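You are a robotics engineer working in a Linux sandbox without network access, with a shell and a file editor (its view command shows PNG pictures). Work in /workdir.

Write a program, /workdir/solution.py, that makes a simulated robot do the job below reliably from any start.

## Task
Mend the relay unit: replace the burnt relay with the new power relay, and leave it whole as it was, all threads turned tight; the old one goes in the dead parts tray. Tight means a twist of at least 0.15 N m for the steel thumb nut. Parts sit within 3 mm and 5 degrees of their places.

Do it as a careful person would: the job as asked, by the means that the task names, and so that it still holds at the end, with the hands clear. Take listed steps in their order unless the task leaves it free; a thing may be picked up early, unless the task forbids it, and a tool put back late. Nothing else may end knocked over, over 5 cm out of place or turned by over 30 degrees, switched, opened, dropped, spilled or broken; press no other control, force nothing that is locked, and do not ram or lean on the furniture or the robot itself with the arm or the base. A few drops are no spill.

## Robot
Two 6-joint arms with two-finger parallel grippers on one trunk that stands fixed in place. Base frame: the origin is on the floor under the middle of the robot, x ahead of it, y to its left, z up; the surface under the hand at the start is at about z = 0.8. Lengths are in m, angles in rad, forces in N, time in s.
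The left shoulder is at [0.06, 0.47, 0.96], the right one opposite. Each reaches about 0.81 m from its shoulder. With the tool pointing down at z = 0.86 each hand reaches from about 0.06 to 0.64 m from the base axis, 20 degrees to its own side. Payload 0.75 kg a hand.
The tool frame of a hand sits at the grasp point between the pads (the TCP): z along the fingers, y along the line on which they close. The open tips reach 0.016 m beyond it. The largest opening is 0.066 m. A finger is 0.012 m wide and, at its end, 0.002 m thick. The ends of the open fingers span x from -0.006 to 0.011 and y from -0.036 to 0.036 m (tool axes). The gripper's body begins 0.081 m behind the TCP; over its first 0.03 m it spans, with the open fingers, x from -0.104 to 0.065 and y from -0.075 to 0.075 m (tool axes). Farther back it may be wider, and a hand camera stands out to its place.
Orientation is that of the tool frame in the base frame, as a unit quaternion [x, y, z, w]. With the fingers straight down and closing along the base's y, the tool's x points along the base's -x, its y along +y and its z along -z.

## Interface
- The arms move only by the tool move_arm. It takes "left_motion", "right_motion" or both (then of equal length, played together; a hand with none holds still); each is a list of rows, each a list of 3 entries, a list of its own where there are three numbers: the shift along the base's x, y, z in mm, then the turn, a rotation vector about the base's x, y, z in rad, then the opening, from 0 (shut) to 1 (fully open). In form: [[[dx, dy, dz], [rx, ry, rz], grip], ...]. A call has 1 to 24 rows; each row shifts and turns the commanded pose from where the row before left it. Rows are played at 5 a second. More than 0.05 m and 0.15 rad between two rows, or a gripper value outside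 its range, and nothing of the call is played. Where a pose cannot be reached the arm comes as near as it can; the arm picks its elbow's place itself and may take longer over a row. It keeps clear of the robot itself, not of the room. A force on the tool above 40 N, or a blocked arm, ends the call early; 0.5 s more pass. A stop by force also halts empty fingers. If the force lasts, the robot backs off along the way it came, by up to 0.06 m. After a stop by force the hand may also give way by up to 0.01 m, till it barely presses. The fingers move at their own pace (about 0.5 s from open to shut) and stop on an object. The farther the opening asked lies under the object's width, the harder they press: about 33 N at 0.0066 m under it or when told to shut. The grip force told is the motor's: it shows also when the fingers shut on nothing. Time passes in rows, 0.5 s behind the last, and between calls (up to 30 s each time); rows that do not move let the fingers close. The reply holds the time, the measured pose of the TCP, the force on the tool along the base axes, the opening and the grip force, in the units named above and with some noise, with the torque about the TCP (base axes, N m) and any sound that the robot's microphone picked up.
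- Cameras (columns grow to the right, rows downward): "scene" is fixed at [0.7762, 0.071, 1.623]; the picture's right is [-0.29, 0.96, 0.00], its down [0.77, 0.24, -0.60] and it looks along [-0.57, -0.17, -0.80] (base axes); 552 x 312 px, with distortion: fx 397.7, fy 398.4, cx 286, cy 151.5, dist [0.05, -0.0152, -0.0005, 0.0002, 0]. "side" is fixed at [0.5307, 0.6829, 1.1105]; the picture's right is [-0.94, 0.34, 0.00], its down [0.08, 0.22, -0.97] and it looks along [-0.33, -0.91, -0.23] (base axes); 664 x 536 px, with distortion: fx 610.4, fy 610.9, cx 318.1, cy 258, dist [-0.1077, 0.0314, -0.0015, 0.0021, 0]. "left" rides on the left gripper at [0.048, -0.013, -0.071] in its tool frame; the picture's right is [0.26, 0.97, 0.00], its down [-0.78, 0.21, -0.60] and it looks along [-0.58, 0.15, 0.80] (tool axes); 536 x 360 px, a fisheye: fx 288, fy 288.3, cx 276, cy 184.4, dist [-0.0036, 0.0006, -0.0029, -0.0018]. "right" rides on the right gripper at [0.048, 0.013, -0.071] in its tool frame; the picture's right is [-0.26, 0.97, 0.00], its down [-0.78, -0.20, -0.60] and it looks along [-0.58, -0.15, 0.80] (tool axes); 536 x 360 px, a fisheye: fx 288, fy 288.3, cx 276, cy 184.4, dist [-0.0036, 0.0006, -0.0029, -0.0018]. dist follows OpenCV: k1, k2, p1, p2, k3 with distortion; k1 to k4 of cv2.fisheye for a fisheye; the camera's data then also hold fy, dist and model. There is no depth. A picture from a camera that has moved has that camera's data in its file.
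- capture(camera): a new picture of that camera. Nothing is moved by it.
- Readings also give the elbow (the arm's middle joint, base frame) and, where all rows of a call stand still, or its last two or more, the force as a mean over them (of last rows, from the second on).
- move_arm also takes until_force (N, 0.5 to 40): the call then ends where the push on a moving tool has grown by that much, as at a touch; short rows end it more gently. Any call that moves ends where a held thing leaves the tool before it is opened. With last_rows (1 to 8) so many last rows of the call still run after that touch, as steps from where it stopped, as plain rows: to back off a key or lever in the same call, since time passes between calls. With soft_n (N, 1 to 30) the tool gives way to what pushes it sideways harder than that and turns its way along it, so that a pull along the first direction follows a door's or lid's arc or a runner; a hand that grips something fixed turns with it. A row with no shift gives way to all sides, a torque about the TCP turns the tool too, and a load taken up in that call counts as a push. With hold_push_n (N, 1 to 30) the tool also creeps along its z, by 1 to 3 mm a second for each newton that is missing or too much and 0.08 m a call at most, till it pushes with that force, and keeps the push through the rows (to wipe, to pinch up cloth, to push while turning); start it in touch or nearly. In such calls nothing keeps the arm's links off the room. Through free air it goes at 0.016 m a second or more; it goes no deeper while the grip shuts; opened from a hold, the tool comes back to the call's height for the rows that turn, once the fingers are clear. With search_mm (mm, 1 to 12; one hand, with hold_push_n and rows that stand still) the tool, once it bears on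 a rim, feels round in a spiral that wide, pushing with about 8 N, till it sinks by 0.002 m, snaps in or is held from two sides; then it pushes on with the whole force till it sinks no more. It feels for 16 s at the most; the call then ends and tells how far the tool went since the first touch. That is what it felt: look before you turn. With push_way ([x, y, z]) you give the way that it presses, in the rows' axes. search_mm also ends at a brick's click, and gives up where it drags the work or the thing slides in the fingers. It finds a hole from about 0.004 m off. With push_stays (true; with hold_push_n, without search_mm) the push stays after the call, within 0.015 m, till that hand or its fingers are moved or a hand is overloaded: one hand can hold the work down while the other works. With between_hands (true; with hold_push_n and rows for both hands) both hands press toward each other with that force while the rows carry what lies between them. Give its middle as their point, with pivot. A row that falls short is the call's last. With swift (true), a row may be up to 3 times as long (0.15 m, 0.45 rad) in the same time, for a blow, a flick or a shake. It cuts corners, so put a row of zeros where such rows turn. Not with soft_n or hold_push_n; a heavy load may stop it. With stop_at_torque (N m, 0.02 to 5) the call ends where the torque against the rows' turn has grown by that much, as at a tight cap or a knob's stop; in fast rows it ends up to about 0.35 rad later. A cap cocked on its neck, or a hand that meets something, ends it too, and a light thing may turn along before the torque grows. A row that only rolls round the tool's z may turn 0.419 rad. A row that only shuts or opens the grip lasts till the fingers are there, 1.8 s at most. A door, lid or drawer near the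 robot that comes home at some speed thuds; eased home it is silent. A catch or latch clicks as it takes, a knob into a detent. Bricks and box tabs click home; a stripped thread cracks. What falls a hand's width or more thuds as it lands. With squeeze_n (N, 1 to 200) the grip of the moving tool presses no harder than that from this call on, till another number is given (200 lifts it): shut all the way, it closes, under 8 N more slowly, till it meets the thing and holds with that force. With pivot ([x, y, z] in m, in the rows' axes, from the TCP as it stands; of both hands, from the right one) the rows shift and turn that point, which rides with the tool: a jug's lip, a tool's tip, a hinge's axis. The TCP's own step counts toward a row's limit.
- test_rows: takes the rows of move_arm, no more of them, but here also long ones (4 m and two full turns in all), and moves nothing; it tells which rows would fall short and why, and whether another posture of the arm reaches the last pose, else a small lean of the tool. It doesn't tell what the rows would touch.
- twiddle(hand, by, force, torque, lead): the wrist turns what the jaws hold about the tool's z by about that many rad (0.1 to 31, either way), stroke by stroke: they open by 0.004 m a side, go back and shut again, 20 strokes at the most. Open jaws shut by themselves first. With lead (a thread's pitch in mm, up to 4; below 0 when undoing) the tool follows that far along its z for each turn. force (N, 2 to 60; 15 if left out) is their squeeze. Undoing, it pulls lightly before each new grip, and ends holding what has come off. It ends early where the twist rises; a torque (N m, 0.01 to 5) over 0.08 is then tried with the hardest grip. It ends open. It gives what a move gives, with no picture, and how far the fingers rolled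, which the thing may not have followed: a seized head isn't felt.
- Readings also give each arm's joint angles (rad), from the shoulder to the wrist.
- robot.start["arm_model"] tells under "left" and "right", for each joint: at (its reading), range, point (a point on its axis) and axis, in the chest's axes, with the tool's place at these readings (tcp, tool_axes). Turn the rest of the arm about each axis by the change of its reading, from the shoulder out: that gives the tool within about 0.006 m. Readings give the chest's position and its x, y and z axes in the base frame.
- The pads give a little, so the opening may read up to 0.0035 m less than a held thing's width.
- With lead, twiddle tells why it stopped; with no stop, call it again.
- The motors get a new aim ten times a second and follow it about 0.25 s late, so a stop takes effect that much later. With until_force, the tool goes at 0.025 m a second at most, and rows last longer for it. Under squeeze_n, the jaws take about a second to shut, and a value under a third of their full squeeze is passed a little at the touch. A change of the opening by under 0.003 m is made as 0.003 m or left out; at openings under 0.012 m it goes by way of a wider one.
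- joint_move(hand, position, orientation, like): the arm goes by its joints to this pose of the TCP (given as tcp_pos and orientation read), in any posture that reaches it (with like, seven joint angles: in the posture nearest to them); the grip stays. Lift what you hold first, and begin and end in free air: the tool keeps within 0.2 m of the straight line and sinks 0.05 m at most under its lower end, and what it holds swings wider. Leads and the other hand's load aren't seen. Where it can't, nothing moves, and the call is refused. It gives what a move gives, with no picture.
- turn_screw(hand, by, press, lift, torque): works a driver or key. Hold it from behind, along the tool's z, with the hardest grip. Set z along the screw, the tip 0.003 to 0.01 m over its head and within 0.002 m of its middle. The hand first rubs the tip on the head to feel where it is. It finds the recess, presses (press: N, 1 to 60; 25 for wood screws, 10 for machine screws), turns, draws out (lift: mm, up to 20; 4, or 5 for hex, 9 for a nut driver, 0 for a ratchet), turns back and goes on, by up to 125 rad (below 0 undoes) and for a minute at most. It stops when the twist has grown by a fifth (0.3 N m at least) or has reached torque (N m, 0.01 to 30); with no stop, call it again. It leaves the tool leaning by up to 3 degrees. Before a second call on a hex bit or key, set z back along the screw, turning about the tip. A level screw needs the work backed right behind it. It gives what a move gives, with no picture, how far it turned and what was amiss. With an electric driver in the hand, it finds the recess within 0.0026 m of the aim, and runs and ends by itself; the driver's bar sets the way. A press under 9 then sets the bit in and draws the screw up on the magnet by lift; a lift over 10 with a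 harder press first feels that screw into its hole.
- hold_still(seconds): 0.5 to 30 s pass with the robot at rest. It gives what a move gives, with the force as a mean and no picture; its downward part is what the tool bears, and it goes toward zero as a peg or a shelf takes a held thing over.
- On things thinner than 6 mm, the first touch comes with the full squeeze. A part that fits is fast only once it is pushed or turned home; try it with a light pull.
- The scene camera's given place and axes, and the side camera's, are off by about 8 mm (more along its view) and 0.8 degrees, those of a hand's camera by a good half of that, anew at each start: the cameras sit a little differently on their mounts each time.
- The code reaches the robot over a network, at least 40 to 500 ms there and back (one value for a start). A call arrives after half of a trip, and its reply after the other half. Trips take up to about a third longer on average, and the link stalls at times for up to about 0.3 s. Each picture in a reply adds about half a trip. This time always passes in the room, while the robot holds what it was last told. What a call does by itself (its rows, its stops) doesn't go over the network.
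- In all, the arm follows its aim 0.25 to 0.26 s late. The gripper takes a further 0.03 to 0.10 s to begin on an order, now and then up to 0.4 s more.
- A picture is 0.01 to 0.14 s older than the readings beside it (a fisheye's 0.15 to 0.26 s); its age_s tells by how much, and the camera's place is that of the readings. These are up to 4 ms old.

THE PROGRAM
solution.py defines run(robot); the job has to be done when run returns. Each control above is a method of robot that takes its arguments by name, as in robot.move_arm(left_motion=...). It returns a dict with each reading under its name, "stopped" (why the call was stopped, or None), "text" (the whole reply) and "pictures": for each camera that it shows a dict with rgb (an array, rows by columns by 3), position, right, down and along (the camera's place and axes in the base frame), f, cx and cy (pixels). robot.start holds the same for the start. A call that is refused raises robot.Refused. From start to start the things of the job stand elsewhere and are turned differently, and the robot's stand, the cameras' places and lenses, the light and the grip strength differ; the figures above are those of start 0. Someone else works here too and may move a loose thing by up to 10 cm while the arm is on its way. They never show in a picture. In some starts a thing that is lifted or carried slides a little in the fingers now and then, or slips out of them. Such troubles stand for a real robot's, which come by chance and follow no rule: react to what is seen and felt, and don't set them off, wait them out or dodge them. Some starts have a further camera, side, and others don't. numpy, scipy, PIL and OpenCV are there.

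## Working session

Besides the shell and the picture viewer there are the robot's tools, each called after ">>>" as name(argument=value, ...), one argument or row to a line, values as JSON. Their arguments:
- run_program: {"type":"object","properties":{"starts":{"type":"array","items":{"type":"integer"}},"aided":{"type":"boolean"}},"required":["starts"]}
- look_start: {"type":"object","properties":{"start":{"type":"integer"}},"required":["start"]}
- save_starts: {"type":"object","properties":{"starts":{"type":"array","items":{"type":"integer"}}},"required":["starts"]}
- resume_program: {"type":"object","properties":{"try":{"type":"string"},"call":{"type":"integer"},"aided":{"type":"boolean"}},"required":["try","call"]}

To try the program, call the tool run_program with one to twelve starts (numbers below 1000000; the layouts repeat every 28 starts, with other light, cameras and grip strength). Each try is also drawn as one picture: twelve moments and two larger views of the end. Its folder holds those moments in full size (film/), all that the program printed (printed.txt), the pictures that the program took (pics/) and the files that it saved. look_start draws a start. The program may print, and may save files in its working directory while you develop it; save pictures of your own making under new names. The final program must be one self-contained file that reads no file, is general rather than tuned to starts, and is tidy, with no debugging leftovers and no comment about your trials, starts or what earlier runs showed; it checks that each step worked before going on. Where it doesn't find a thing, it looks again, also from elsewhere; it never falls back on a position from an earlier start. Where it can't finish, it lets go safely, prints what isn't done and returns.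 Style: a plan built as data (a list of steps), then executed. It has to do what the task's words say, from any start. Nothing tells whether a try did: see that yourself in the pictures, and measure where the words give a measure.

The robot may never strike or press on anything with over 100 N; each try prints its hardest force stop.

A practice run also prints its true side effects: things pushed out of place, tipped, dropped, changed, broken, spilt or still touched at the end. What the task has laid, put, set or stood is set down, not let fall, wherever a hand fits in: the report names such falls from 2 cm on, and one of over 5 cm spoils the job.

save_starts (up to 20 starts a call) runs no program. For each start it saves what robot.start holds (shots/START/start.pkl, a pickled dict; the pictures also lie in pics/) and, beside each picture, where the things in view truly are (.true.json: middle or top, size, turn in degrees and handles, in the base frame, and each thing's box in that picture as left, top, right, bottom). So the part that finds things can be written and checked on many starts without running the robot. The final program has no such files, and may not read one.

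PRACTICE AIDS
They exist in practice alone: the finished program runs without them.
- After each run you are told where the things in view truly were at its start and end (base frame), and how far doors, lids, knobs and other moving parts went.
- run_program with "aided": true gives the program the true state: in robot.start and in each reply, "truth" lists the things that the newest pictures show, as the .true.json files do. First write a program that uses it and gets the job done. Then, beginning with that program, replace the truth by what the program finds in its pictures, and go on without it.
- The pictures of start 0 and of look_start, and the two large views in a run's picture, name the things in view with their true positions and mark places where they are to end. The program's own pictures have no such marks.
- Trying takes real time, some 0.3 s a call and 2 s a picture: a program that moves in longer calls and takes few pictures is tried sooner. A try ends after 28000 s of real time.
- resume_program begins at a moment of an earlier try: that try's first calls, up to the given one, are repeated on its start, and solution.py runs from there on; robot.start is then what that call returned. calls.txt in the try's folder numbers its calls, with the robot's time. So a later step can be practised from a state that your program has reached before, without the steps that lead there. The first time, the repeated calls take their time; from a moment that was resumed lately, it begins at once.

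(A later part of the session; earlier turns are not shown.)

```bash
cd /workdir && sed -n 283,482p src/f_job.py
```

```text
        spread = [play, play, 0.004, 30 * play, 30 * play, 0.01]
        fit = best_fit(part.shape, [(shot, shot.pose)], guesses, spread, (4, 3, 2, 2))
        if fit.score < 0.5:
            part.lost = True
            raise Trouble(f"the {part.name} does not show in its place")
        return apply(fit.pose, UP * part.level) - top()

    # ---- small parts, however they lie

    def crowding(self, part, T):
        """By how much the open gripper, on its way in to this grip on a part, lacks room."""
        points, needs = GRIPPER
        points, needs = apply(T, np.vstack([points, points - UP * 0.025])), np.tile(needs, 2)
        rooms = [thing.shape.room(apply(inv(thing.pose), points)) for thing in self.others(part)
                 if norm(thing.pose[:3, 3] - T[:3, 3]) < thing.berth + 0.15]
        rooms.append(points[:, 2] - BENCH - 2 * (needs - 0.003))
        return max((needs - np.min(rooms, 0)).max(), 0)

    def best_grip(self, hand, part):
        """The best grip across a tumbled part: near to upright, square to the part, in reach and with room."""
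        M, choices = part.pose @ part.middle, []
        tips = [M[:3, 3] - UP * 0.003, M[:3, 3] + M[:3, 2] * part.leeway, M[:3, 3] + UP * part.leeway / 2]
        for face, slant, pitch, rank in product(range(part.faces), np.linspace(-0.3, 0.3, 5),
                                                np.linspace(-0.6, 0.6, 7), range(3)):
            y = M[:3, :3] @ spin(face * 2 * np.pi / part.faces)[:, 1]
            if abs(y[2]) < 0.72:
                level, side = unit(y * [1, 1, 0]), slant - np.arcsin(y[2])
                R = np.c_[np.cross(UP, level), level, -UP] @ rot([side, 0, 0]) @ rot([0, pitch, 0])
                T = pose(R, np.maximum(tips[rank], LOWEST)) @ inv(PAD)
                askew = abs(wrap(np.arccos(R[:, 2] @ M[:3, 2]), np.pi / 2))
                cost = (300 * self.crowding(part, T) + 100 * max(hand.stretch(T) - 0.585, 0) + 2 * abs(slant)
                        + 0.6 * abs(side) + 0.5 * abs(pitch) + 0.3 * askew + 5 * max(askew - 0.62, 0) + 0.3 * rank)
                choices.append((cost + self.chance.uniform(0, 0.1), T))
        choices = sorted(choices, key=lambda choice: choice[0])[:30]
        return min(choices, key=lambda choice: choice[0] + 0.05 * hand.roll_at(choice[1]) ** 2)[1]

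    def take_tumbled(self, hand, part, grip, *square):
        """Closes on a part's sides, which the pads set square and centre."""
        hand.grip, part.lost = 0.64, True
        hand.close_in(hand.within_roll(grip), 0.04, 0.006)
        hand.grasp(part)
        middle, part.lost = hand.hold @ part.middle, True
        middle[1, 3] = 0
        hand.hold = squared(middle, *[way @ hand.tool[:3, :3] for way in square], np.eye(3)[1]) @ inv(part.middle)
        hand.creep(UP * 0.03, 0.01, 14)

    def lay_out(self, hand, part, yard):
        """Sets a part down flat on free bench; one that lies gets its foot to the right."""
        if not hand.load:
            self.take_tumbled(hand, part, self.best_grip(hand, part))
        held = squared(hand.hold, np.eye(3)[1], UP)[:3, :3]
        R = max((spin(side * np.pi / 2) @ DOWN @ held for side in (1, -1)), key=lambda R: round(R[1, 2]))
        hand.put_down(part.shape.resting(R, yard))

    def tip_up(self, hand, part, yard):
        """Takes a laid-out part at a slant, turns it a quarter toward upright and sets it down again."""
        M = part.pose @ part.middle
        foot = unit(M[:3, 2] * [-1, -1, 0]) if M[2, 2] > -0.5 else np.array([0, -1, 0])
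        R = np.c_[foot, np.cross(foot, UP), -UP] @ rot([0, 0.61, 0])
        tip = np.maximum(M[:3, 3] + R[:, 2] * 0.004, LOWEST)
        self.take_tumbled(hand, part, pose(R, tip) @ inv(PAD), UP)
        R = rot(hand.tool[:3, 1] * (part.tip - np.pi / 2)) @ hand.carried[:3, :3]
        hand.put_down(part.shape.resting(R, yard + [0, 0.14, 0]), floor=0.885)

    def top_grip(self, hand, part):
        if isinstance(part, Relay):
            return hand.within_roll(part.pose @ pose(ALONG, UP * 0.047))
        point = part.pose[:3, 3]
        part.pose = pose(spin(hand.bearing(point)), point)
        return hand.leaned(part.pose @ self.nut_grip(part), point + UP * 0.0095)

    def set_upright(self, hand, part):
        """Brings a loose relay or nut onto its foot, with room to be taken from above."""
        for _ in range(9):
            if part.lost and not hand.load:
                self.find(hand, part)
            if part.fitted:
                return
            M = part.pose @ part.middle
            if not hand.load and M[2, 2] > 0.95 and self.crowding(part, self.top_grip(hand, part)) < 0.004:
                return
            yard = self.free_place(hand, part, YARD_ROOM, hand.shoulder + [0.34, 0, 0])
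            if not hand.load and max(M[1, 2], -M[2, 2]) > 0.9 and norm(M[:2, 3] - yard[:2]) < 0.04:
                self.tip_up(hand, part, yard)
            else:
                self.lay_out(hand, part, yard)
        raise Trouble(f"the {part.name} does not stay upright")

    def fetch(self, hand, part):
        """Takes a relay or nut from above, unless it turns out to sit in its place on the unit."""
        if part.lost or not hand.load:
            self.set_upright(hand, part)
            if not part.fitted:
                self.pick(hand, part, lambda: self.top_grip(hand, part))

    # ---- getting to know the bench

    def overviews(self):
        """Pictures of the whole bench: from the fixed cameras, then from the hands held high."""
        for hand in self.hands:
            hand.rest()
        for camera in ("scene", "side"):
            if camera in self.link.robot.start["pictures"]:
                yield self.link.overview(camera)
        for hand in self.hands:
            for side in (0.2, 0.45):
                hand.travel(pose(DOWN, [0.28, side * np.sign(hand.shoulder[1]), 1.1]), 0.02)
                yield hand.look()
            hand.rest()

    def spot_unit(self):
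        for picture in self.overviews():
            fit = spot_cover(picture, self.unit.shape)
            if fit and fit.score > 0.65:
                return pose(spin(heading(fit.pose)), [*fit.pose[:2, 3], BENCH])
        raise Trouble("the relay unit is not to be seen")

    def survey(self, hand, anchor):
        """Looks at the unit from several sides and calibrates the hand on it."""
        hand.grip, shots, top = 0.6, [], apply(anchor, [0, 0, 0.085])
        for back, height, roll, lean in SURVEY:
            R = spin(hand.bearing(top) + roll)
            view = pose(R @ rot([0, lean, 0]) @ DOWN, anchor[:3, 3] + R @ [-back, 0, height])
            view = hand.leaned(view, top, spare=0.008)
            view[2, 3] = max(view[2, 3], 0.958)
            hand.go(hand.leaned(view, spare=0.008), 0.03, 0.04)
            self.link.call("hold_still", seconds=0.5)
            shots.append(hand.shoot(masked=False))
        return learn_arm(hand, shots, self.unit.shape, anchor)

    def calibrate(self):
        """Both hands learn their true places from the unit, which the fixed camera watches meanwhile."""
        before = self.spot_unit()
        by_right = self.survey(self.use(self.right), before)
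        by_left = self.survey(self.use(self.left), by_right)
        if norm(gap(before, self.spot_unit()) * [1, 1, 0, 0, 0, 0.1]) > 0.007:
            raise Trouble("the unit has been moved")
        self.left.bias, self.unit.pose = by_right @ inv(by_left), by_right

    def map_bench(self):
        """Finds the bare bench, the tray, the new relay and its holder."""
        self.bench = Bench()
        for hand in self.hands:
            hand.grip = 1.0
            for side in (0.7, 0.5, 0.27):
                hand.travel(pose(DOWN, [0.3, side * np.sign(hand.shoulder[1]), 1.07]), 0.02)
                self.bench.add(hand.look())
            hand.rest()
        self.tray.pose = shift(0.03, 0.22) @ self.unit.pose
        self.find_flat(self.left, self.tray, 0.22)
        self.find_relay(self.right, self.relay)
        self.find_holder()

    def stand_relay(self):
        self.set_upright(self.use(self.right), self.relay)

    def choose_spots(self):
        """Finds places where the cover and the nuts can wait, and gives each nut to the nearer hand."""
        point = self.free_place(self.right, self.cover, COVER_ROOM, self.right.shoulder + [0.34, -0.35, 0])
        self.cover.spot = pose(spin(-np.pi / 2), point - UP * 0.024)
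        for index, nut in enumerate(self.nuts):
            stud = self.unit.pose @ shift(*nut.stud)
            nut.hand = min(self.hands, key=lambda hand: hand.distance(stud))
            wish = stud[:3, 3] + [0.1, 0, 0]
            point = self.free_place(nut.hand, nut, [(0, 0.05)], wish, [self.cover] + self.nuts[:index])
            nut.spot = pose(spin(nut.hand.bearing(point)), point)

    # ---- the nuts

    def stud(self, nut, height):
        """The pose of a nut whose foot is this high on its stud."""
        point = apply(self.unit.pose, [*nut.stud, height])
        return pose(spin(nut.hand.bearing(point)), point)

    def nut_grip(self, nut):
        """The tool's pose in the nut's frame: leaned as far as the way to the stud asks for."""
        top = self.stud(nut, 0.106)
        return inv(top) @ nut.hand.leaned(top @ pose(DOWN, UP * 0.02), apply(top, UP * 0.0095))

    def aim_at_nut(self, nut, rise):
        """Where the tool has to be, as it points now, for a nut that is this far undone."""
        return self.stud(nut, 0.0945 + rise)[:3, 3] - nut.hand.tool[:3, 2] * 0.0105

    def ring_nut(self, nut, end):
        """Puts the open fingers round a nut, with the wrist wound up to this angle."""
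        hand = nut.hand
        hand.grip = 0.56
        self.approach(hand, self.unit, lambda: self.stud(nut, 0.085) @ self.nut_grip(nut), (0.045, 0.028))
        grip = self.stud(nut, 0.085) @ self.nut_grip(nut)
        hand.go(shift(z=0.024) @ grip, 0.002)
        hand.find_axis(end)
        hand.go(turned(hand.tool, swing_to(hand.tool[:3, 2], grip[:3, 2])), 0.002)
        hand.settle(self.aim_at_nut(nut, 0.022), 0.001)
        if not hand.creep(self.aim_at_nut(nut, nut.rise) - hand.tool[:3, 3], 0.007, 7):
            raise Trouble("something is in the way of the fingers at the nut")

    def stroke(self, nut, angle, pace=0.4, **options):
        """Takes the nut, turns it and lets go; tells whether a rising twist ended the turn."""
        hand = nut.hand
        hand.settle(self.aim_at_nut(nut, nut.rise), 0.001)
```

```bash
cd /workdir && cat src/c_arm.py src/d_cal.py
```

```text
# ---------------------------------------------------------------- arms

class Arm:
    """One arm, moved by true poses: joint offsets and friction are made up for."""

    JOINTS = [0, 1, 3, 4, 5, 6]
    HAND, REACH = 0.2, 0.598
    SLACK = np.array([4.0, 0.0, 8.0, 3.6, 3.2, 4.0]) * 1e-3

    def __init__(self, link, hand):
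        self.link, self.hand = link, hand
        start = link.reply
        model = start["arm_model"][hand]
        chest = np.array(start["chest position"])
        self.home = pose(rot(rotvec(np.array(model["tool_axes"]).T)), model["tcp"] + chest)
        self.points = np.array(model["point"])[self.JOINTS] + chest
        axes = unit(np.array(model["axis"])[self.JOINTS])
        self.signs = np.r_[np.ones(5), np.sign(axes[5] @ self.home[:3, 2])]
        self.axes = axes * self.signs[:, None]
        self.zero = np.array(model["at"])[self.JOINTS] * self.signs
        self.shoulder = self.points[1]
        self.offsets, self.bias = np.zeros(6), np.eye(4)
        self.lag = np.zeros(6)
        self.grip = 1.0
        self.axis = -UP
        self.read_mount = inv(self.read_pose()) @ camera_pose(start["pictures"][hand])
        self.mount = self.read_mount.copy()

    def read(self, name):
        return np.array(self.link.reply[self.hand + "_" + name])

    def read_pose(self):
        return pose(Rotation.from_quat(self.read("orientation")).as_matrix(), self.read("tcp_pos"))

    @property
    def width(self):
        return float(self.read("gripper_width"))

    def chain(self, q):
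        """Tool pose and Jacobian at these joint angles."""
        T, points, axes = np.eye(4), np.zeros((6, 3)), np.zeros((6, 3))
        for j, R in enumerate(rot(self.axes * (q - self.zero)[:, None])):
            points[j], axes[j] = apply(T, self.points[j]), T[:3, :3] @ self.axes[j]
            T = T @ pose(R, self.points[j] - R @ self.points[j])
        T = T @ self.home
        return T, np.c_[np.cross(axes, T[:3, 3] - points), axes].T

    def solve(self, T, q):
        """Joint angles near q for a tool pose, and what they fall short by."""
        for _ in range(40):
            now, J = self.chain(q)
            error = gap(now, T)
            if np.abs(error).max() < 1e-5:
                break
            step = np.linalg.solve(J.T @ J + 1e-5 * np.eye(6), J.T @ error)
            q = q + step * min(1.0, 0.4 / np.abs(step).max())
        return q, np.abs(error).max()

    def joints(self, read_pose=None):
        seed = self.read("joint angles")[self.JOINTS] * self.signs
        return self.solve(self.read_pose() if read_pose is None else read_pose, seed)[0]

    def tool_at(self, q):
        """The tool's true pose at these joint readings."""
        return self.bias @ self.chain(q + self.offsets)[0]

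    def readings_at(self, T, q):
        """The joint readings, near q, at which the tool truly has this pose."""
        return self.solve(inv(self.bias) @ T, q + self.offsets)[0] - self.offsets

    @property
    def tool(self):
        return self.tool_at(self.joints())

    def slack(self, T):
        """Half the dead band of each joint; the shoulder's grows with its load."""
        slack = self.SLACK.copy()
        slack[1] = 0.0013 + 0.0215 * norm((T[:3, 3] - self.shoulder)[:2])
        return slack

    def bearing(self, point):
        """Direction from the shoulder to a point, seen from above."""
        return np.arctan2(point[1] - self.shoulder[1], point[0] - self.shoulder[0])

    def distance(self, T):
        """How far a pose is from the shoulder, seen from above."""
        return norm(T[:2, 3] - self.shoulder[:2])

    def stretch(self, T):
        """How far the wrist is from the shoulder at this pose."""
        return norm(apply(inv(self.bias) @ T, [0, 0, -self.HAND]) - self.shoulder)

    def leaned(self, T, pivot=None, axis=None, spare=0.0):
        """This pose, leaned about the pivot just enough to bring it within reach."""
        pivot = shift(*(T[:3, 3] if pivot is None else pivot))
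        inward = spin(self.bearing(T[:3, 3]))[:, 1] * -1
        axis = inward if axis is None else axis * np.sign(axis @ inward)
        for angle in np.arange(0, 0.8, 0.005):
            leaned = pivot @ pose(rot(axis * angle)) @ inv(pivot) @ T
            if self.stretch(leaned) < self.REACH - spare:
                return leaned
        raise Trouble(f"the {self.hand} hand does not reach there")

    def roll_at(self, T):
        """The wrist's roll at this pose."""
        seed = np.array([self.zero[0], 0, 1.2, 0, 1.3, 0])
        turned = self.bearing(T[:3, 3]) - self.bearing(self.home[:3, 3])
        seed[0] += turned * self.axes[0, 2]
        seed[5] = rotvec(self.chain(seed)[0][:3, :3].T @ T[:3, :3])[2]
        return wrap(self.readings_at(T, seed)[5])

    def route(self, goal, step, detour=0.0):
        """Poses and joint readings along the straight line, unwinding the wrist if need be."""
        q, start = self.joints(), self.tool
        way, swing = goal[:3, 3] - start[:3, 3], swing_to(start[:3, 2], goal[:3, 2])
        roll = rotvec((rot(swing) @ start[:3, :3]).T @ goal[:3, :3])[2] + detour
        count = int(max(norm(way) / step, np.hypot(norm(swing), roll) / 0.125)) + 1
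        route = []
        for share in np.arange(1, count + 1) / count:
            T = moved(start, np.r_[way, swing] * share) @ pose(spin(roll * share))
            q = self.readings_at(T, q)
            route.append((T, q))
        if abs(q[5]) > np.pi and not detour:
            return self.route(goal, step, wrap(q[5]) - q[5])
        return route

    def follow(self, goal, step):
        """Moves once along the straight line to a true pose; the arm's sag stays in its plane."""
        route, q = self.route(goal, step), self.joints()
        lag, aims, count = self.lag, [q + self.lag], len(route)
        for T, joints in route:
            last, q = q, joints
            lag = np.clip(lag + 10 * (q - last), -self.slack(T), self.slack(T))
            aims.append(q + lag)
        sag = swing_to(self.chain(aims[0])[0][:3, 2], self.axis)
        poses = [turned(self.chain(aim)[0], rot(self.axes[0] * (aim[0] - aims[0][0])) @ sag) for aim in aims]
        steps = [gap(a, b) for a, b in zip(poses, poses[1:])]
        steps[-1:] = [steps[-1] * 0.65, steps[-1] * 0.35] if count > 1 else steps[-1:]
        self.play(steps + [np.zeros(6)])
        self.note_lag(lag, q - self.joints(), self.slack(goal))

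    def slide(self, way, step=0.012):
        """Shifts the tool without a turn of its aim, which is the steadier kind of move."""
        q = self.joints()
        T, J = self.chain(q + self.offsets)
        slack, to_joints = self.slack(T), inv(J)[:, :3]
        count = int(norm(way) / step) + 1
        aims = np.outer(np.arange(1, count + 1) / count, way)
        wanted = aims.copy()
        for _ in range(200):
            lags = self.lag + aims @ to_joints.T
            aims += 0.3 * (wanted - (lags - np.clip(lags, -slack, slack)) @ J[:3].T)
        steps = np.diff(np.vstack([np.zeros(3), aims, aims[-1]]), axis=0)
        self.play(np.c_[steps, 0 * steps])
        lag = np.clip(lags[-1], -slack, slack)
        self.note_lag(lag, q + lags[-1] - lag - self.joints(), slack)

    def note_lag(self, lag, short, slack):
        """Keeps where each joint rests in its dead band; one that was dragged is at the edge."""
        dragged = np.abs(lag) > 0.99 * slack
        self.lag = np.clip(lag + np.where(dragged, 0.2, 1.0) * short, -slack, slack)

    def go(self, goal, within=0.004, step=0.03):
        """Moves to a true pose and corrects until the tool is that near to it."""
        for _ in range(3):
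            self.follow(goal, step)
            if norm(gap(self.tool, goal)[3:]) < (0.012 if within < 0.004 else 0.06):
                break
        self.settle(goal[:3, 3], within)
        if norm(gap(self.tool, goal) * [1, 1, 1, 0.05, 0.05, 0.05]) > within + 0.008:
            raise Trouble(f"the {self.hand} hand did not get to its place")

    def settle(self, point, within):
        for _ in range(10):
            way = point - self.tool[:3, 3]
            if norm(way * [1, 1, 0.5]) < within or norm(self.read("force")) > 25:
                break
            self.slide(way)

    def creep(self, way, stride, force):
        """Shifts the tool stride by stride, up or down; tells whether it got there unhindered."""
        start, along = self.tool[:3, 3], unit(way)
        for _ in range(int((2 * norm(way) + 0.04) / stride)):
            before = self.tool[:3, 3]
            rest = (start + way - before) @ along
            if rest < 0.0007:
                return True
            asked = min(rest, stride)
            self.slide(along * asked + 0.7 * (start + way - before - along * rest), 0.005)
            push = -self.read("force")[2] * np.sign(along[2]) - force
            if push > 8 or push > 0 and (self.tool[:3, 3] - before) @ along < 0.5 * asked:
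                break
        return False

    def feel_in(self, force):
        """Presses the load on the rim where it has caught, and feels round till it sinks."""
        self.play(np.zeros((3, 6)), hold_push_n=force, search_mm=3, push_way=[0, 0, -1])
        self.lag = np.zeros(6)

    def set_grip(self, width):
        self.grip = float(np.clip(width / 0.066, 0, 1))
        self.play(np.zeros((2, 6)))

    def shoot(self, masked=True):
        """A picture of the hand's camera, with its true place and the fingers masked."""
        shot = Picture(self.link.robot.capture(camera=self.hand)["pictures"][self.hand])
        shot.joints = self.joints(shot.pose @ inv(self.read_mount))
        shot.width = self.width
        return self.place(shot) if masked else shot

    def place(self, shot):
        shot.pose = self.tool_at(shot.joints) @ self.mount
        shot.hidden = finger_mask(shot, self.mount, shot.width, 3)
        shot.balance(shot.smooth[~grown(~shot.hidden, 12)])
        return shot

    def rolls(self, angle, rise=0.0, pace=0.4):
        """Steps that roll the wrist alone, by this angle about the tool's z."""
        count = int(abs(angle) / pace) + 1
        return [np.r_[UP * rise, self.axis * angle] / count] * count

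    def wind(self, angle):
        self.play(self.rolls(angle - self.joints()[5]))

    def find_axis(self, end):
        """Rolls half a turn, up to this wrist angle, to learn the axis of the commanded pose."""
        self.wind(end - np.sign(end) * np.pi)
        before = self.read_pose()[:3, 2]
        self.play(self.rolls(np.sign(end) * np.pi))
        self.axis = unit(self.axis + (self.read_pose()[:3, 2] - before) / 2)

    def play(self, steps, **options):
        rows = []
        for step in steps:
            turn = 0.41 if norm(np.cross(step[3:], self.axis)) < 1e-6 else 0.145
            parts = int(max(norm(step[:3]) / 0.048, norm(step[3:]) / turn)) + 1
            rows += [[(step[:3] / parts / MM).tolist(), (step[3:] / parts).tolist(), self.grip]] * parts
            self.axis = rot(step[3:]) @ self.axis
        for first in range(0, len(rows), 24):
            motion = {self.hand + "_motion": rows[first:first + 24]}
            reply = self.link.call("move_arm", **motion, **options)
            if reply["stopped"]:
                self.axis = self.read_pose()[:3, 2]
                break
        return reply


class Link:
    """The line to the robot; it keeps the newest readings."""

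    def __init__(self, robot):
        self.robot, self.reply = robot, robot.start

    def call(self, control, **arguments):
        self.reply = getattr(self.robot, control)(**arguments)
        return self.reply

    def overview(self, camera):
        """A picture of a fixed camera, balanced on the robot's grey plinth."""
        picture = Picture(self.robot.capture(camera=camera)["pictures"][camera])
        plinth = picture.pixels(np.mgrid[0.02:0.18:9j, -0.35:0.35:30j, 0.83:0.83:1j].reshape(3, -1).T)
        picture.balance(picture.colours(plinth[picture.inside(plinth)]))
        return picture



def calibrate(arm, mount, sightings, anchor):
    """Fits the joint offsets and the camera's turn to sightings of the standing unit.

    A sighting is (joint readings, the unit's pose in the camera's frame).
    Returns the unit's pose and how far off each sighting is, in standard errors.
    """
    tips, top = shift(0.004, 0, 0.008), shift(z=0.07)
    spread = [0.01, 0.006, 0.006, 0.05, 0.03, 0.05] + [0.0003] * 3 + [0.005] * 3 + [0.03, 0.03, 0.03]

    def unpack(x):
        return (x[:6], tips @ moved(np.eye(4), x[6:12]) @ inv(tips) @ mount,
                anchor @ pose(spin(x[14]), [x[12], x[13], 0]))

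    def misses(x):
        offsets, new_mount, place = unpack(x)
        rows = [gap(place @ top, arm.chain(q + offsets)[0] @ new_mount @ seen @ top)
                / ([0.0007] * 3 + [0.004] * 3) for q, seen in sightings]
        return np.r_[np.ravel(rows), x / spread]

    x = np.r_[arm.offsets, np.zeros(9)]
    result = least_squares(misses, x, loss="soft_l1", x_scale=0.01, max_nfev=25)
    arm.offsets, arm.mount, place = unpack(result.x)
    return place, np.abs(result.fun[:-15]).reshape(-1, 6).max(1)


def learn_arm(arm, shots, shape, anchor):
    """Calibrates an arm on its pictures of the closed unit; returns the unit's pose."""
    mount, score = find_mount(shots, arm.read_mount)
    if score < 0.6:
        raise Trouble(f"the {arm.hand} camera does not show the fingers clearly")
    arm.mount, arm.bias, place = mount, np.eye(4), anchor
    for rough in (True, False):
        sightings = []
        for shot in map(arm.place, shots):
            guesses = [inv(shot.pose) @ place]
            for _ in range(2 if rough else 1):
                guesses.append(align_cover(shot, guesses[-1]))
            fit = best_fit(shape, [(shot, np.eye(4))], guesses, [0.02] * 3 + [0.2] * 3, (10, 6, 4, 2.5, 2))
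            if fit.score > 0.65:
                sightings.append((shot.joints, fit.pose))
        if len(sightings) < (2 if rough else 4):
            raise Trouble(f"the {arm.hand} camera does not show the unit where it was")
        place, errors = calibrate(arm, mount, sightings, anchor)
    while errors.max() > 4:
        if len(sightings) == 4:
            raise Trouble(f"the {arm.hand} camera's views of the unit disagree")
        del sightings[errors.argmax()]
        place, errors = calibrate(arm, mount, sightings, anchor)
    return place
```

```bash
cd /workdir && cat src/a_geom.py && sed -n 1,330p src/b_vision.py
```

```text
"""Mends the relay unit: nuts off, cover off, relays swapped, cover on, nuts tight."""
from itertools import product

import cv2
import numpy as np
from scipy.ndimage import map_coordinates
from scipy.optimize import least_squares
from scipy.spatial.transform import Rotation

MM = 0.001
BENCH = 0.8
HANDS = ("right", "left")
UP = np.array([0.0, 0.0, 1.0])
DOWN = np.diag([-1.0, 1.0, -1.0])
inv = np.linalg.inv
norm = np.linalg.norm


class Trouble(Exception):
    """A step did not work."""


# ---------------------------------------------------------------- geometry

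def rot(vector):
    return Rotation.from_rotvec(vector).as_matrix()


def rotvec(R):
    return Rotation.from_matrix(R).as_rotvec()


def spin(angle):
    return rot(UP * angle)


def pose(R=np.eye(3), p=(0, 0, 0)):
    T = np.eye(4)
    T[:3, :3], T[:3, 3] = R, p
    return T


def shift(x=0.0, y=0.0, z=0.0):
    return pose(p=(x, y, z))


def apply(T, points):
    return np.asarray(points, float) @ T[:3, :3].T + T[:3, 3]


def unit(v):
    return v / (norm(v, axis=-1, keepdims=True) + 1e-12)


def swing_to(a, b):
    """The least turn that takes direction a to direction b."""
    axis = np.cross(a, b)
    return unit(axis) * np.arctan2(norm(axis), np.dot(a, b))


def wrap(angle, period=2 * np.pi):
    return (angle + period / 2) % period - period / 2


def heading(T):
    return np.arctan2(T[1, 0], T[0, 0])


def gap(A, B):
    """Shift and turn, in base axes, that lead from pose A to pose B."""
    return np.r_[B[:3, 3] - A[:3, 3], rotvec(B[:3, :3] @ A[:3, :3].T)]


def moved(T, step):
    return pose(rot(step[3:]) @ T[:3, :3], T[:3, 3] + step[:3])


def turned(T, turn):
    return pose(rot(turn) @ T[:3, :3], T[:3, 3])


def levelled(T):
    return pose(spin(heading(T)), T[:3, 3])


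def squared(T, *ways):
    """Turns a pose the least so that one of its axes lies along each of these directions."""
    for way in ways:
        along = way @ T[:3, :3]
        nearest = np.abs(along).argmax()
        T = turned(T, swing_to(T[:3, nearest] * np.sign(along[nearest]), way))
    return T


# ---------------------------------------------------------------- pictures

def camera_pose(data):
    axes = np.array([data["right"], data["down"], data["along"]]).T
    return pose(rot(rotvec(axes)), data["position"])


class Picture:
    """A picture with its lens; `pose` is the camera's place in the base frame."""

    def __init__(self, data):
        self.rgb = data["rgb"]
        self.size = np.array(self.rgb.shape[1::-1])
        self.focal = np.array([data["f"], data.get("fy", data["f"])])
        self.centre = np.array([data["cx"], data["cy"]])
        self.dist = np.array(data.get("dist", np.zeros(5)), float)
        self.fisheye = data.get("model") == "fisheye"
        self.smooth = cv2.GaussianBlur(self.rgb.astype(np.float32), (0, 0), 0.6)
        self.pose = camera_pose(data)
        self.hidden = np.zeros(self.rgb.shape[:2], bool)
        self.grey = np.zeros(3)

    def project(self, points):
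        """Pixels of points given in the camera's frame."""
        k, xy, z = self.dist, points[..., :2], points[..., 2:]
        if self.fisheye:
            r = norm(xy, axis=-1, keepdims=True) + 1e-12
            t = np.minimum(np.arctan2(r, z), 1.45)
            s = t * t
            flat = xy / r * t * (1 + s * (k[0] + s * (k[1] + s * (k[2] + s * k[3]))))
        else:
            flat = np.clip(xy / np.maximum(z, 1e-3), -1.2, 1.2)
            s = (flat * flat).sum(-1, keepdims=True)
            skew = 2 * (flat @ k[[3, 2]])[..., None]
            flat = flat * (1 + s * (k[0] + s * (k[1] + s * k[4])) + skew) + s * k[[3, 2]]
        return flat * self.focal + self.centre

    def pixels(self, points):
        """Pixels of points given in the base frame."""
        return self.project(apply(inv(self.pose), points))

    def rays(self, pixels):
        """Directions of pixels, in the camera's frame."""
        flat = ((np.reshape(pixels, (-1, 2)) - self.centre) / self.focal)[:, None]
        lens = cv2.fisheye if self.fisheye else cv2
        flat = lens.undistortPoints(flat, np.eye(3), self.dist)[:, 0]
        return unit(np.c_[flat, np.ones(len(flat))])

    def on_level(self, pixels, z):
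        """Where these pixels meet the level plane at height z."""
        rays, eye = self.rays(pixels) @ self.pose[:3, :3].T, self.pose[:3, 3]
        return eye + rays * (z - eye[2]) / np.minimum(rays[:, 2:], -0.02)

    def inside(self, pixels, margin=4):
        ok = ((pixels > margin) & (pixels < self.size - 1 - margin)).all(-1)
        return ok & ~self.pick(self.hidden, pixels)

    def pick(self, image, pixels):
        index = np.clip(np.rint(pixels).astype(int), 0, self.size - 1)
        return image[index[..., 1], index[..., 0]]

    def colours(self, pixels):
        where = [pixels[..., 1], pixels[..., 0]]
        return np.stack([map_coordinates(self.smooth[..., c], where, order=1, mode="nearest")
                         for c in range(3)], -1)

    def edges(self, pixels, normals, reach):
        """Offset and strength of the likeliest edge along each normal."""
        offsets = np.arange(-reach - 1, reach + 1.01, 0.5)
        lines = pixels[:, None] + normals[:, None] * offsets[:, None]
        across = (normals[:, ::-1] * [-1, 1])[:, None]
        profile = sum(self.colours(lines + across * a) for a in (-1, 0, 1)) / 3
        slope = norm(profile[:, 2:] - profile[:, :-2], axis=2)
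        before, here, after, offsets = slope[:, :-2], slope[:, 1:-1], slope[:, 2:], offsets[2:-2]
        merit = np.sqrt(here) * np.exp(-0.5 * (offsets / (0.8 * reach)) ** 2)
        merit *= (here >= before) & (here >= after)
        best = np.arange(len(pixels)), merit.argmax(1)
        bend = np.minimum(before[best] - 2 * here[best] + after[best], -1e-6)
        fine = np.clip(0.25 * (before[best] - after[best]) / bend, -0.5, 0.5)
        return offsets[best[1]] + fine, here[best] * (merit[best] > 0)

    def grain(self, blur):
        """Per pixel, the slope's direction as a complex number of twice its angle; near 1 on a clear edge."""
        slopes = [cv2.Sobel(np.log(self.smooth + 15), cv2.CV_32F, i, 1 - i) / 8 for i in (1, 0)]
        squares = ((slopes[0] + 1j * slopes[1]) ** 2).mean(2)
        squares *= self.inside(np.indices(self.size).T) / (np.abs(squares) + 0.04 ** 2)
        return cv2.GaussianBlur(np.dstack([squares.real, squares.imag]), (0, 0), blur) @ [1, 1j]

    def silhouette(self, points):
        """Mask of the convex body with these outline points (camera frame)."""
        mask = np.zeros(self.rgb.shape[:2], np.uint8)
        hull = cv2.convexHull(np.rint(self.project(points)).astype(np.int32))
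        return cv2.fillConvexPoly(mask, hull, 1)

    def hide(self, points, margin):
        """Masks the convex body with these outline points (base frame)."""
        self.hidden |= grown(self.silhouette(apply(inv(self.pose), points)), margin)

    def balance(self, grey):
        """Takes the colour cast out, given the colours of something grey."""
        self.grey = np.log(np.median(grey, 0) + 3)

    def hues(self, blur):
        """Per pixel: red against blue, green against both, and brightness; all as logarithms."""
        r, g, b = (np.log(cv2.GaussianBlur(self.smooth, (0, 0), blur) + 3) - self.grey).transpose(2, 0, 1)
        return r - b, g - (r + b) / 2, g

    def green(self):
        warm, green, _ = self.hues(1.0)
        return (green > 0.06) & (np.abs(warm) < 0.25) & ~self.hidden

    def orange(self):
        """Orange, or the yellow that glare makes of it."""
        warm, green, _ = self.hues(0.4)
        glare = (warm / 2 + green > 0.12) & (self.smooth[..., 0] > 0.88 * self.smooth[..., 0].max())
        return (glare | (warm > 0.42) & (warm / 2 - green > 0.16)) & ~self.hidden

    def brown(self):
        """The dark, mottled brown of a burnt case."""
        warm, green, light = self.hues(0.8)
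        dark = (warm > -0.15) & (warm < 0.9) & (light < 0.6) & ~self.hidden
        reddish = dark & (warm > 0.1) & (warm / 2 - green > 0.035)
        return dark & (cv2.GaussianBlur(reddish * 1.0, (0, 0), 3) > 0.25)


def grown(mask, radius):
    disc = cv2.getStructuringElement(cv2.MORPH_ELLIPSE, (2 * radius + 1,) * 2)
    return cv2.dilate(mask.astype(np.uint8), disc) > 0


# ---------------------------------------------------------------- shapes

class Shape:
    """Edge points and convex solids of a thing, in its own frame; drawn in mm."""

    def __init__(self, step=3.0):
        self.step = step
        self.points, self.ways, self.solids = np.zeros((0, 3)), np.zeros((0, 3)), []

    def add(self, points, ways):
        self.points = np.vstack([self.points, points * MM])
        self.ways = np.vstack([self.ways, unit(ways)])
        return self

    def line(self, a, b):
        a, way = np.array(a, float), np.subtract(b, a)
        trim = min(1 / norm(way), 0.25)
        shares = np.linspace(trim, 1 - trim, max(2, int(norm(way) / self.step)))[:, None]
        return self.add(a + shares * way, way + 0 * shares)

    def loop(self, corners):
        for i, corner in enumerate(corners):
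            self.line(corners[i - 1], corner)
        return self

    def rect(self, x0, x1, y0, y1, z):
        return self.loop([(x0, y0, z), (x1, y0, z), (x1, y1, z), (x0, y1, z)])

    def ring(self, x, y, z, radius):
        count = max(12, int(2 * np.pi * radius / min(self.step, 2)))
        a = np.linspace(0, 2 * np.pi, count, endpoint=False)
        spokes = np.c_[np.cos(a), np.sin(a), 0 * a]
        return self.add([x, y, z] + radius * spokes, np.cross(UP, spokes))

    def block(self, x0, x1, y0, y1, z0, z1):
        limits = np.array([x1, y1, z1, -x0, -y0, -z0]) * MM
        self.solids.append((np.vstack([np.eye(3), -np.eye(3)]), limits))
        return self

    def drum(self, x, y, z0, z1, radius):
        a = np.linspace(0, 2 * np.pi, 16, endpoint=False)
        spokes = np.c_[np.cos(a), np.sin(a), 0 * a]
        limits = np.r_[spokes[:, :2] @ [x, y] + radius, z1, -z0] * MM
        self.solids.append((np.vstack([spokes, UP, -UP]), limits))
        return self

    def box(self, x0, x1, y0, y1, z0, z1):
        for x in (x0, x1):
            for y in (y0, y1):
                self.line((x, y, z0), (x, y, z1))
        self.rect(x0, x1, y0, y1, z0).rect(x0, x1, y0, y1, z1)
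        return self.block(x0, x1, y0, y1, z0, z1)

    def room(self, points):
        """At least how far each point is from the solids."""
        return np.min([(points @ normals.T - limits).max(1) for normals, limits in self.solids], 0)

    def resting(self, R, point):
        """The pose with this turn at which the shape's middle is over a point and its lowest edge level with it."""
        points = self.points @ R.T
        return pose(R, point - np.r_[(points.min(0) + points.max(0))[:2] / 2, points[:, 2].min()])

    def seen_from(self, eye):
        seen = np.ones(len(self.points), bool)
        for normals, limits in self.solids:
            room = limits - 0.4 * MM - self.points @ normals.T
            pace = (eye - self.points) @ normals.T
            share = room / np.where(np.abs(pace) < 1e-12, 1e-12, pace)
            enter, leave = np.where(pace < 0, share, 0), np.where(pace >= 0, share, 1)
            seen &= np.maximum(enter.max(1), 0) >= np.minimum(leave.min(1), 1)
        return seen


def outline(picture, shape, T):
    """Visible edge points of a shape at pose T (camera frame): index, pixel, normal."""
    points = apply(T, shape.points)
    pixels = picture.project(points)
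    along = picture.project(points + shape.ways @ T[:3, :3].T * 1e-4) - pixels
    seen = np.flatnonzero(shape.seen_from(inv(T)[:3, 3]) & picture.inside(pixels))
    return seen, pixels[seen], unit(along[seen, ::-1] * [1, -1])


class Fit:
    """A shape's pose fitted to the edges in one or more pictures.

    `views` pairs each picture with its camera's pose in the frame of `guess`;
    `spread` tells how far the guess may be off: shifts, then turns, in the shape's axes.
    """

    def __init__(self, shape, views, guess, spread, reaches=(8, 5, 3, 2, 2)):
        self.pose, self.score, self.count = guess, 0.0, 0
        middle = shift(*shape.points.mean(0))
        prior = 0.25 / np.square(spread)
        for reach in reaches:
            marks = []
            for picture, camera in views:
                seen, pixels, normals = outline(picture, shape, inv(camera) @ self.pose)
                offsets, strength = picture.edges(pixels, normals, reach)
                marks.append((picture, inv(camera), shape.points[seen], normals,
                              pixels + normals * offsets[:, None], np.clip(strength / 8 - 0.4, 0, 1)))
            trust = np.concatenate([mark[5] for mark in marks])
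            if len(trust) < 8:
                return
            for turn in range(4):
                misses, J = map(np.concatenate, zip(*[self.misses(middle, *m[:5]) for m in marks]))
                weights = trust / (1 + (misses / max(0.45 * reach * 0.7 ** turn, 0.5)) ** 2) ** 2
                off = gap(np.eye(4), inv(guess @ middle) @ self.pose @ middle)
                self.information = J.T @ (J * weights[:, None]) + np.diag(prior)
                step = -np.linalg.solve(self.information, J.T @ (weights * misses) + prior * off)
                self.pose = self.pose @ middle @ moved(np.eye(4), step) @ inv(middle)
        self.good = (np.abs(misses) < 1) & (trust > 0.3)
        self.score, self.count = self.good.mean(), self.good.sum()

    def misses(self, middle, picture, to_camera, points, normals, marks):
        T = to_camera @ self.pose
        seen = apply(T, points)
        pixels = picture.project(seen)
        slopes = np.stack([((picture.project(seen + axis * 1e-5) - pixels) * normals).sum(1) / 1e-5
                           for axis in T[:3, :3].T], 1)
        J = np.c_[slopes, np.cross(points - middle[:3, 3], slopes)]
        return ((pixels - marks) * normals).sum(1), J


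def best_fit(shape, views, guesses, spread, reaches=(8, 5, 3, 2, 2)):
    return max((Fit(shape, views, guess, spread, reaches) for guess in guesses), key=lambda fit: fit.score)


def finger_edges(width):
    """The sharp edges of both fingers that the hand's camera sees, in the tool frame."""
    shape = Shape(2.0)
    for side in (-1, 1):
        y, flip = side * width / MM / 2, np.array([1, side, 1])
        near, far = np.array([9.13, y, 16.1]), np.array([-1.37, y, 15.9])
        shape.line(near, far)
        shape.line(near, near + 27 * flip * [0.174, 0.513, -1])
        shape.line(far, far + 37 * flip * [-0.353, 0.096, -1])
    return shape


def finger_mask(picture, mount, width, margin):
    """The pixels that the fingers cover."""
    sections = np.array([[(9.3, 0, 16.2), (9.3, 2, 16.2), (-1.5, 2, 16), (-1.5, 0, 16)],
                         [(16.5, 3.9, -25), (16.5, 22, -25), (-16, 22, -25), (-16, 3.9, -25)],
                         [(25, 10, -66), (25, 45, -66), (-31, 45, -66), (-31, 7.8, -66)]])
    shares, mask = np.linspace(0, 1, 6)[:, None, None, None], 0
    for side in (-1, 1):
        finger = (sections * MM + [0, width / 2, 0]) * [1, side, 1]
        for corners in (finger[:2].reshape(-1, 3), finger[1:].reshape(-1, 3)):
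            hull = (corners[:, None] * shares + corners * (1 - shares)).reshape(-1, 3)
            mask = mask | picture.silhouette(apply(inv(mount), hull))
    return grown(mask, margin)


def find_mount(shots, mount):
    """Where the camera sits on its hand, from the fingers in its pictures."""
    shapes = [finger_edges(shot.width) for shot in shots]
    for span, step, blur in ((18, 2.0, 3.0), (3, 0.75, 1.2)):
        ticks = np.arange(-span, span + 0.01, step) * MM
        tries = np.stack(np.meshgrid(ticks, ticks, ticks), -1).reshape(-1, 3)
        merit = 0
        for shot, shape in zip(shots, shapes):
            grey = np.log(cv2.GaussianBlur(shot.smooth.mean(2), (0, 0), blur) + 15)
            slopes = np.dstack([cv2.Sobel(grey, cv2.CV_32F, 1, 0), cv2.Sobel(grey, cv2.CV_32F, 0, 1)])
            seen, _, normals = outline(shot, shape, inv(mount))
            points = apply(inv(mount), shape.points[seen[::2]]) - (tries @ mount[:3, :3])[:, None]
            across = (shot.pick(slopes, shot.project(points)) * normals[::2]).sum(-1)
            merit = merit + np.minimum(np.abs(across) * blur, 1.5).sum(1)
        mount = shift(*tries[merit.argmax()]) @ mount
    views = [(shot, mount) for shot in shots]
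    fit = Fit(shapes[0], views, np.eye(4), [0.003] * 3 + [0.003] * 3, (4, 3, 2, 2))
    return inv(fit.pose) @ mount, fit.score


STUDS = [(-70, 12), (70, 12)]
COMPASS = [(0, 0, 0), (1, 0, 0), (-1, 0, 0), (0, 1, 0), (0, -1, 0)]


def cover_shape(rises=(None, None)):
    """The cover on its base, and on each stud a nut that is undone by this rise, or None."""
    shape = Shape().box(-90, 90, -60, 60, 24, 85).rect(-22, 22, -50, -38, 85.2)
    shape.rect(-23, 23, -6.2, 6.2, 104.8).rect(-23.5, 23.5, -6.2, 6.2, 85.1)
    shape.block(-23, 23, -6, 6, 85, 104.6).block(-90, 90, -60, 60, 0, 25)
    for (x, y), rise in zip(STUDS, rises):
        if rise is None:
            shape.ring(x, y, 85.1, 4).drum(x, y, 85, 97, 3)
        else:
            top = 99.9 + rise / MM
            shape.ring(x, y, top, 11.6).ring(x, y, top, 3.3).drum(x, y, 85, top, 11.6)
    return shape


def nut_shape():
    shape = Shape(1.5).drum(0, 0, 5, 15, 11.6).drum(0, 0, 0, 5, 7.1)
    for z, radius in ((15, 11.6), (15, 3.4), (4.8, 11.8), (4.8, 7.1), (0, 7.2), (0, 3.3)):
        shape.ring(0, 0, z, radius)
    return shape


def tray_shape():
```

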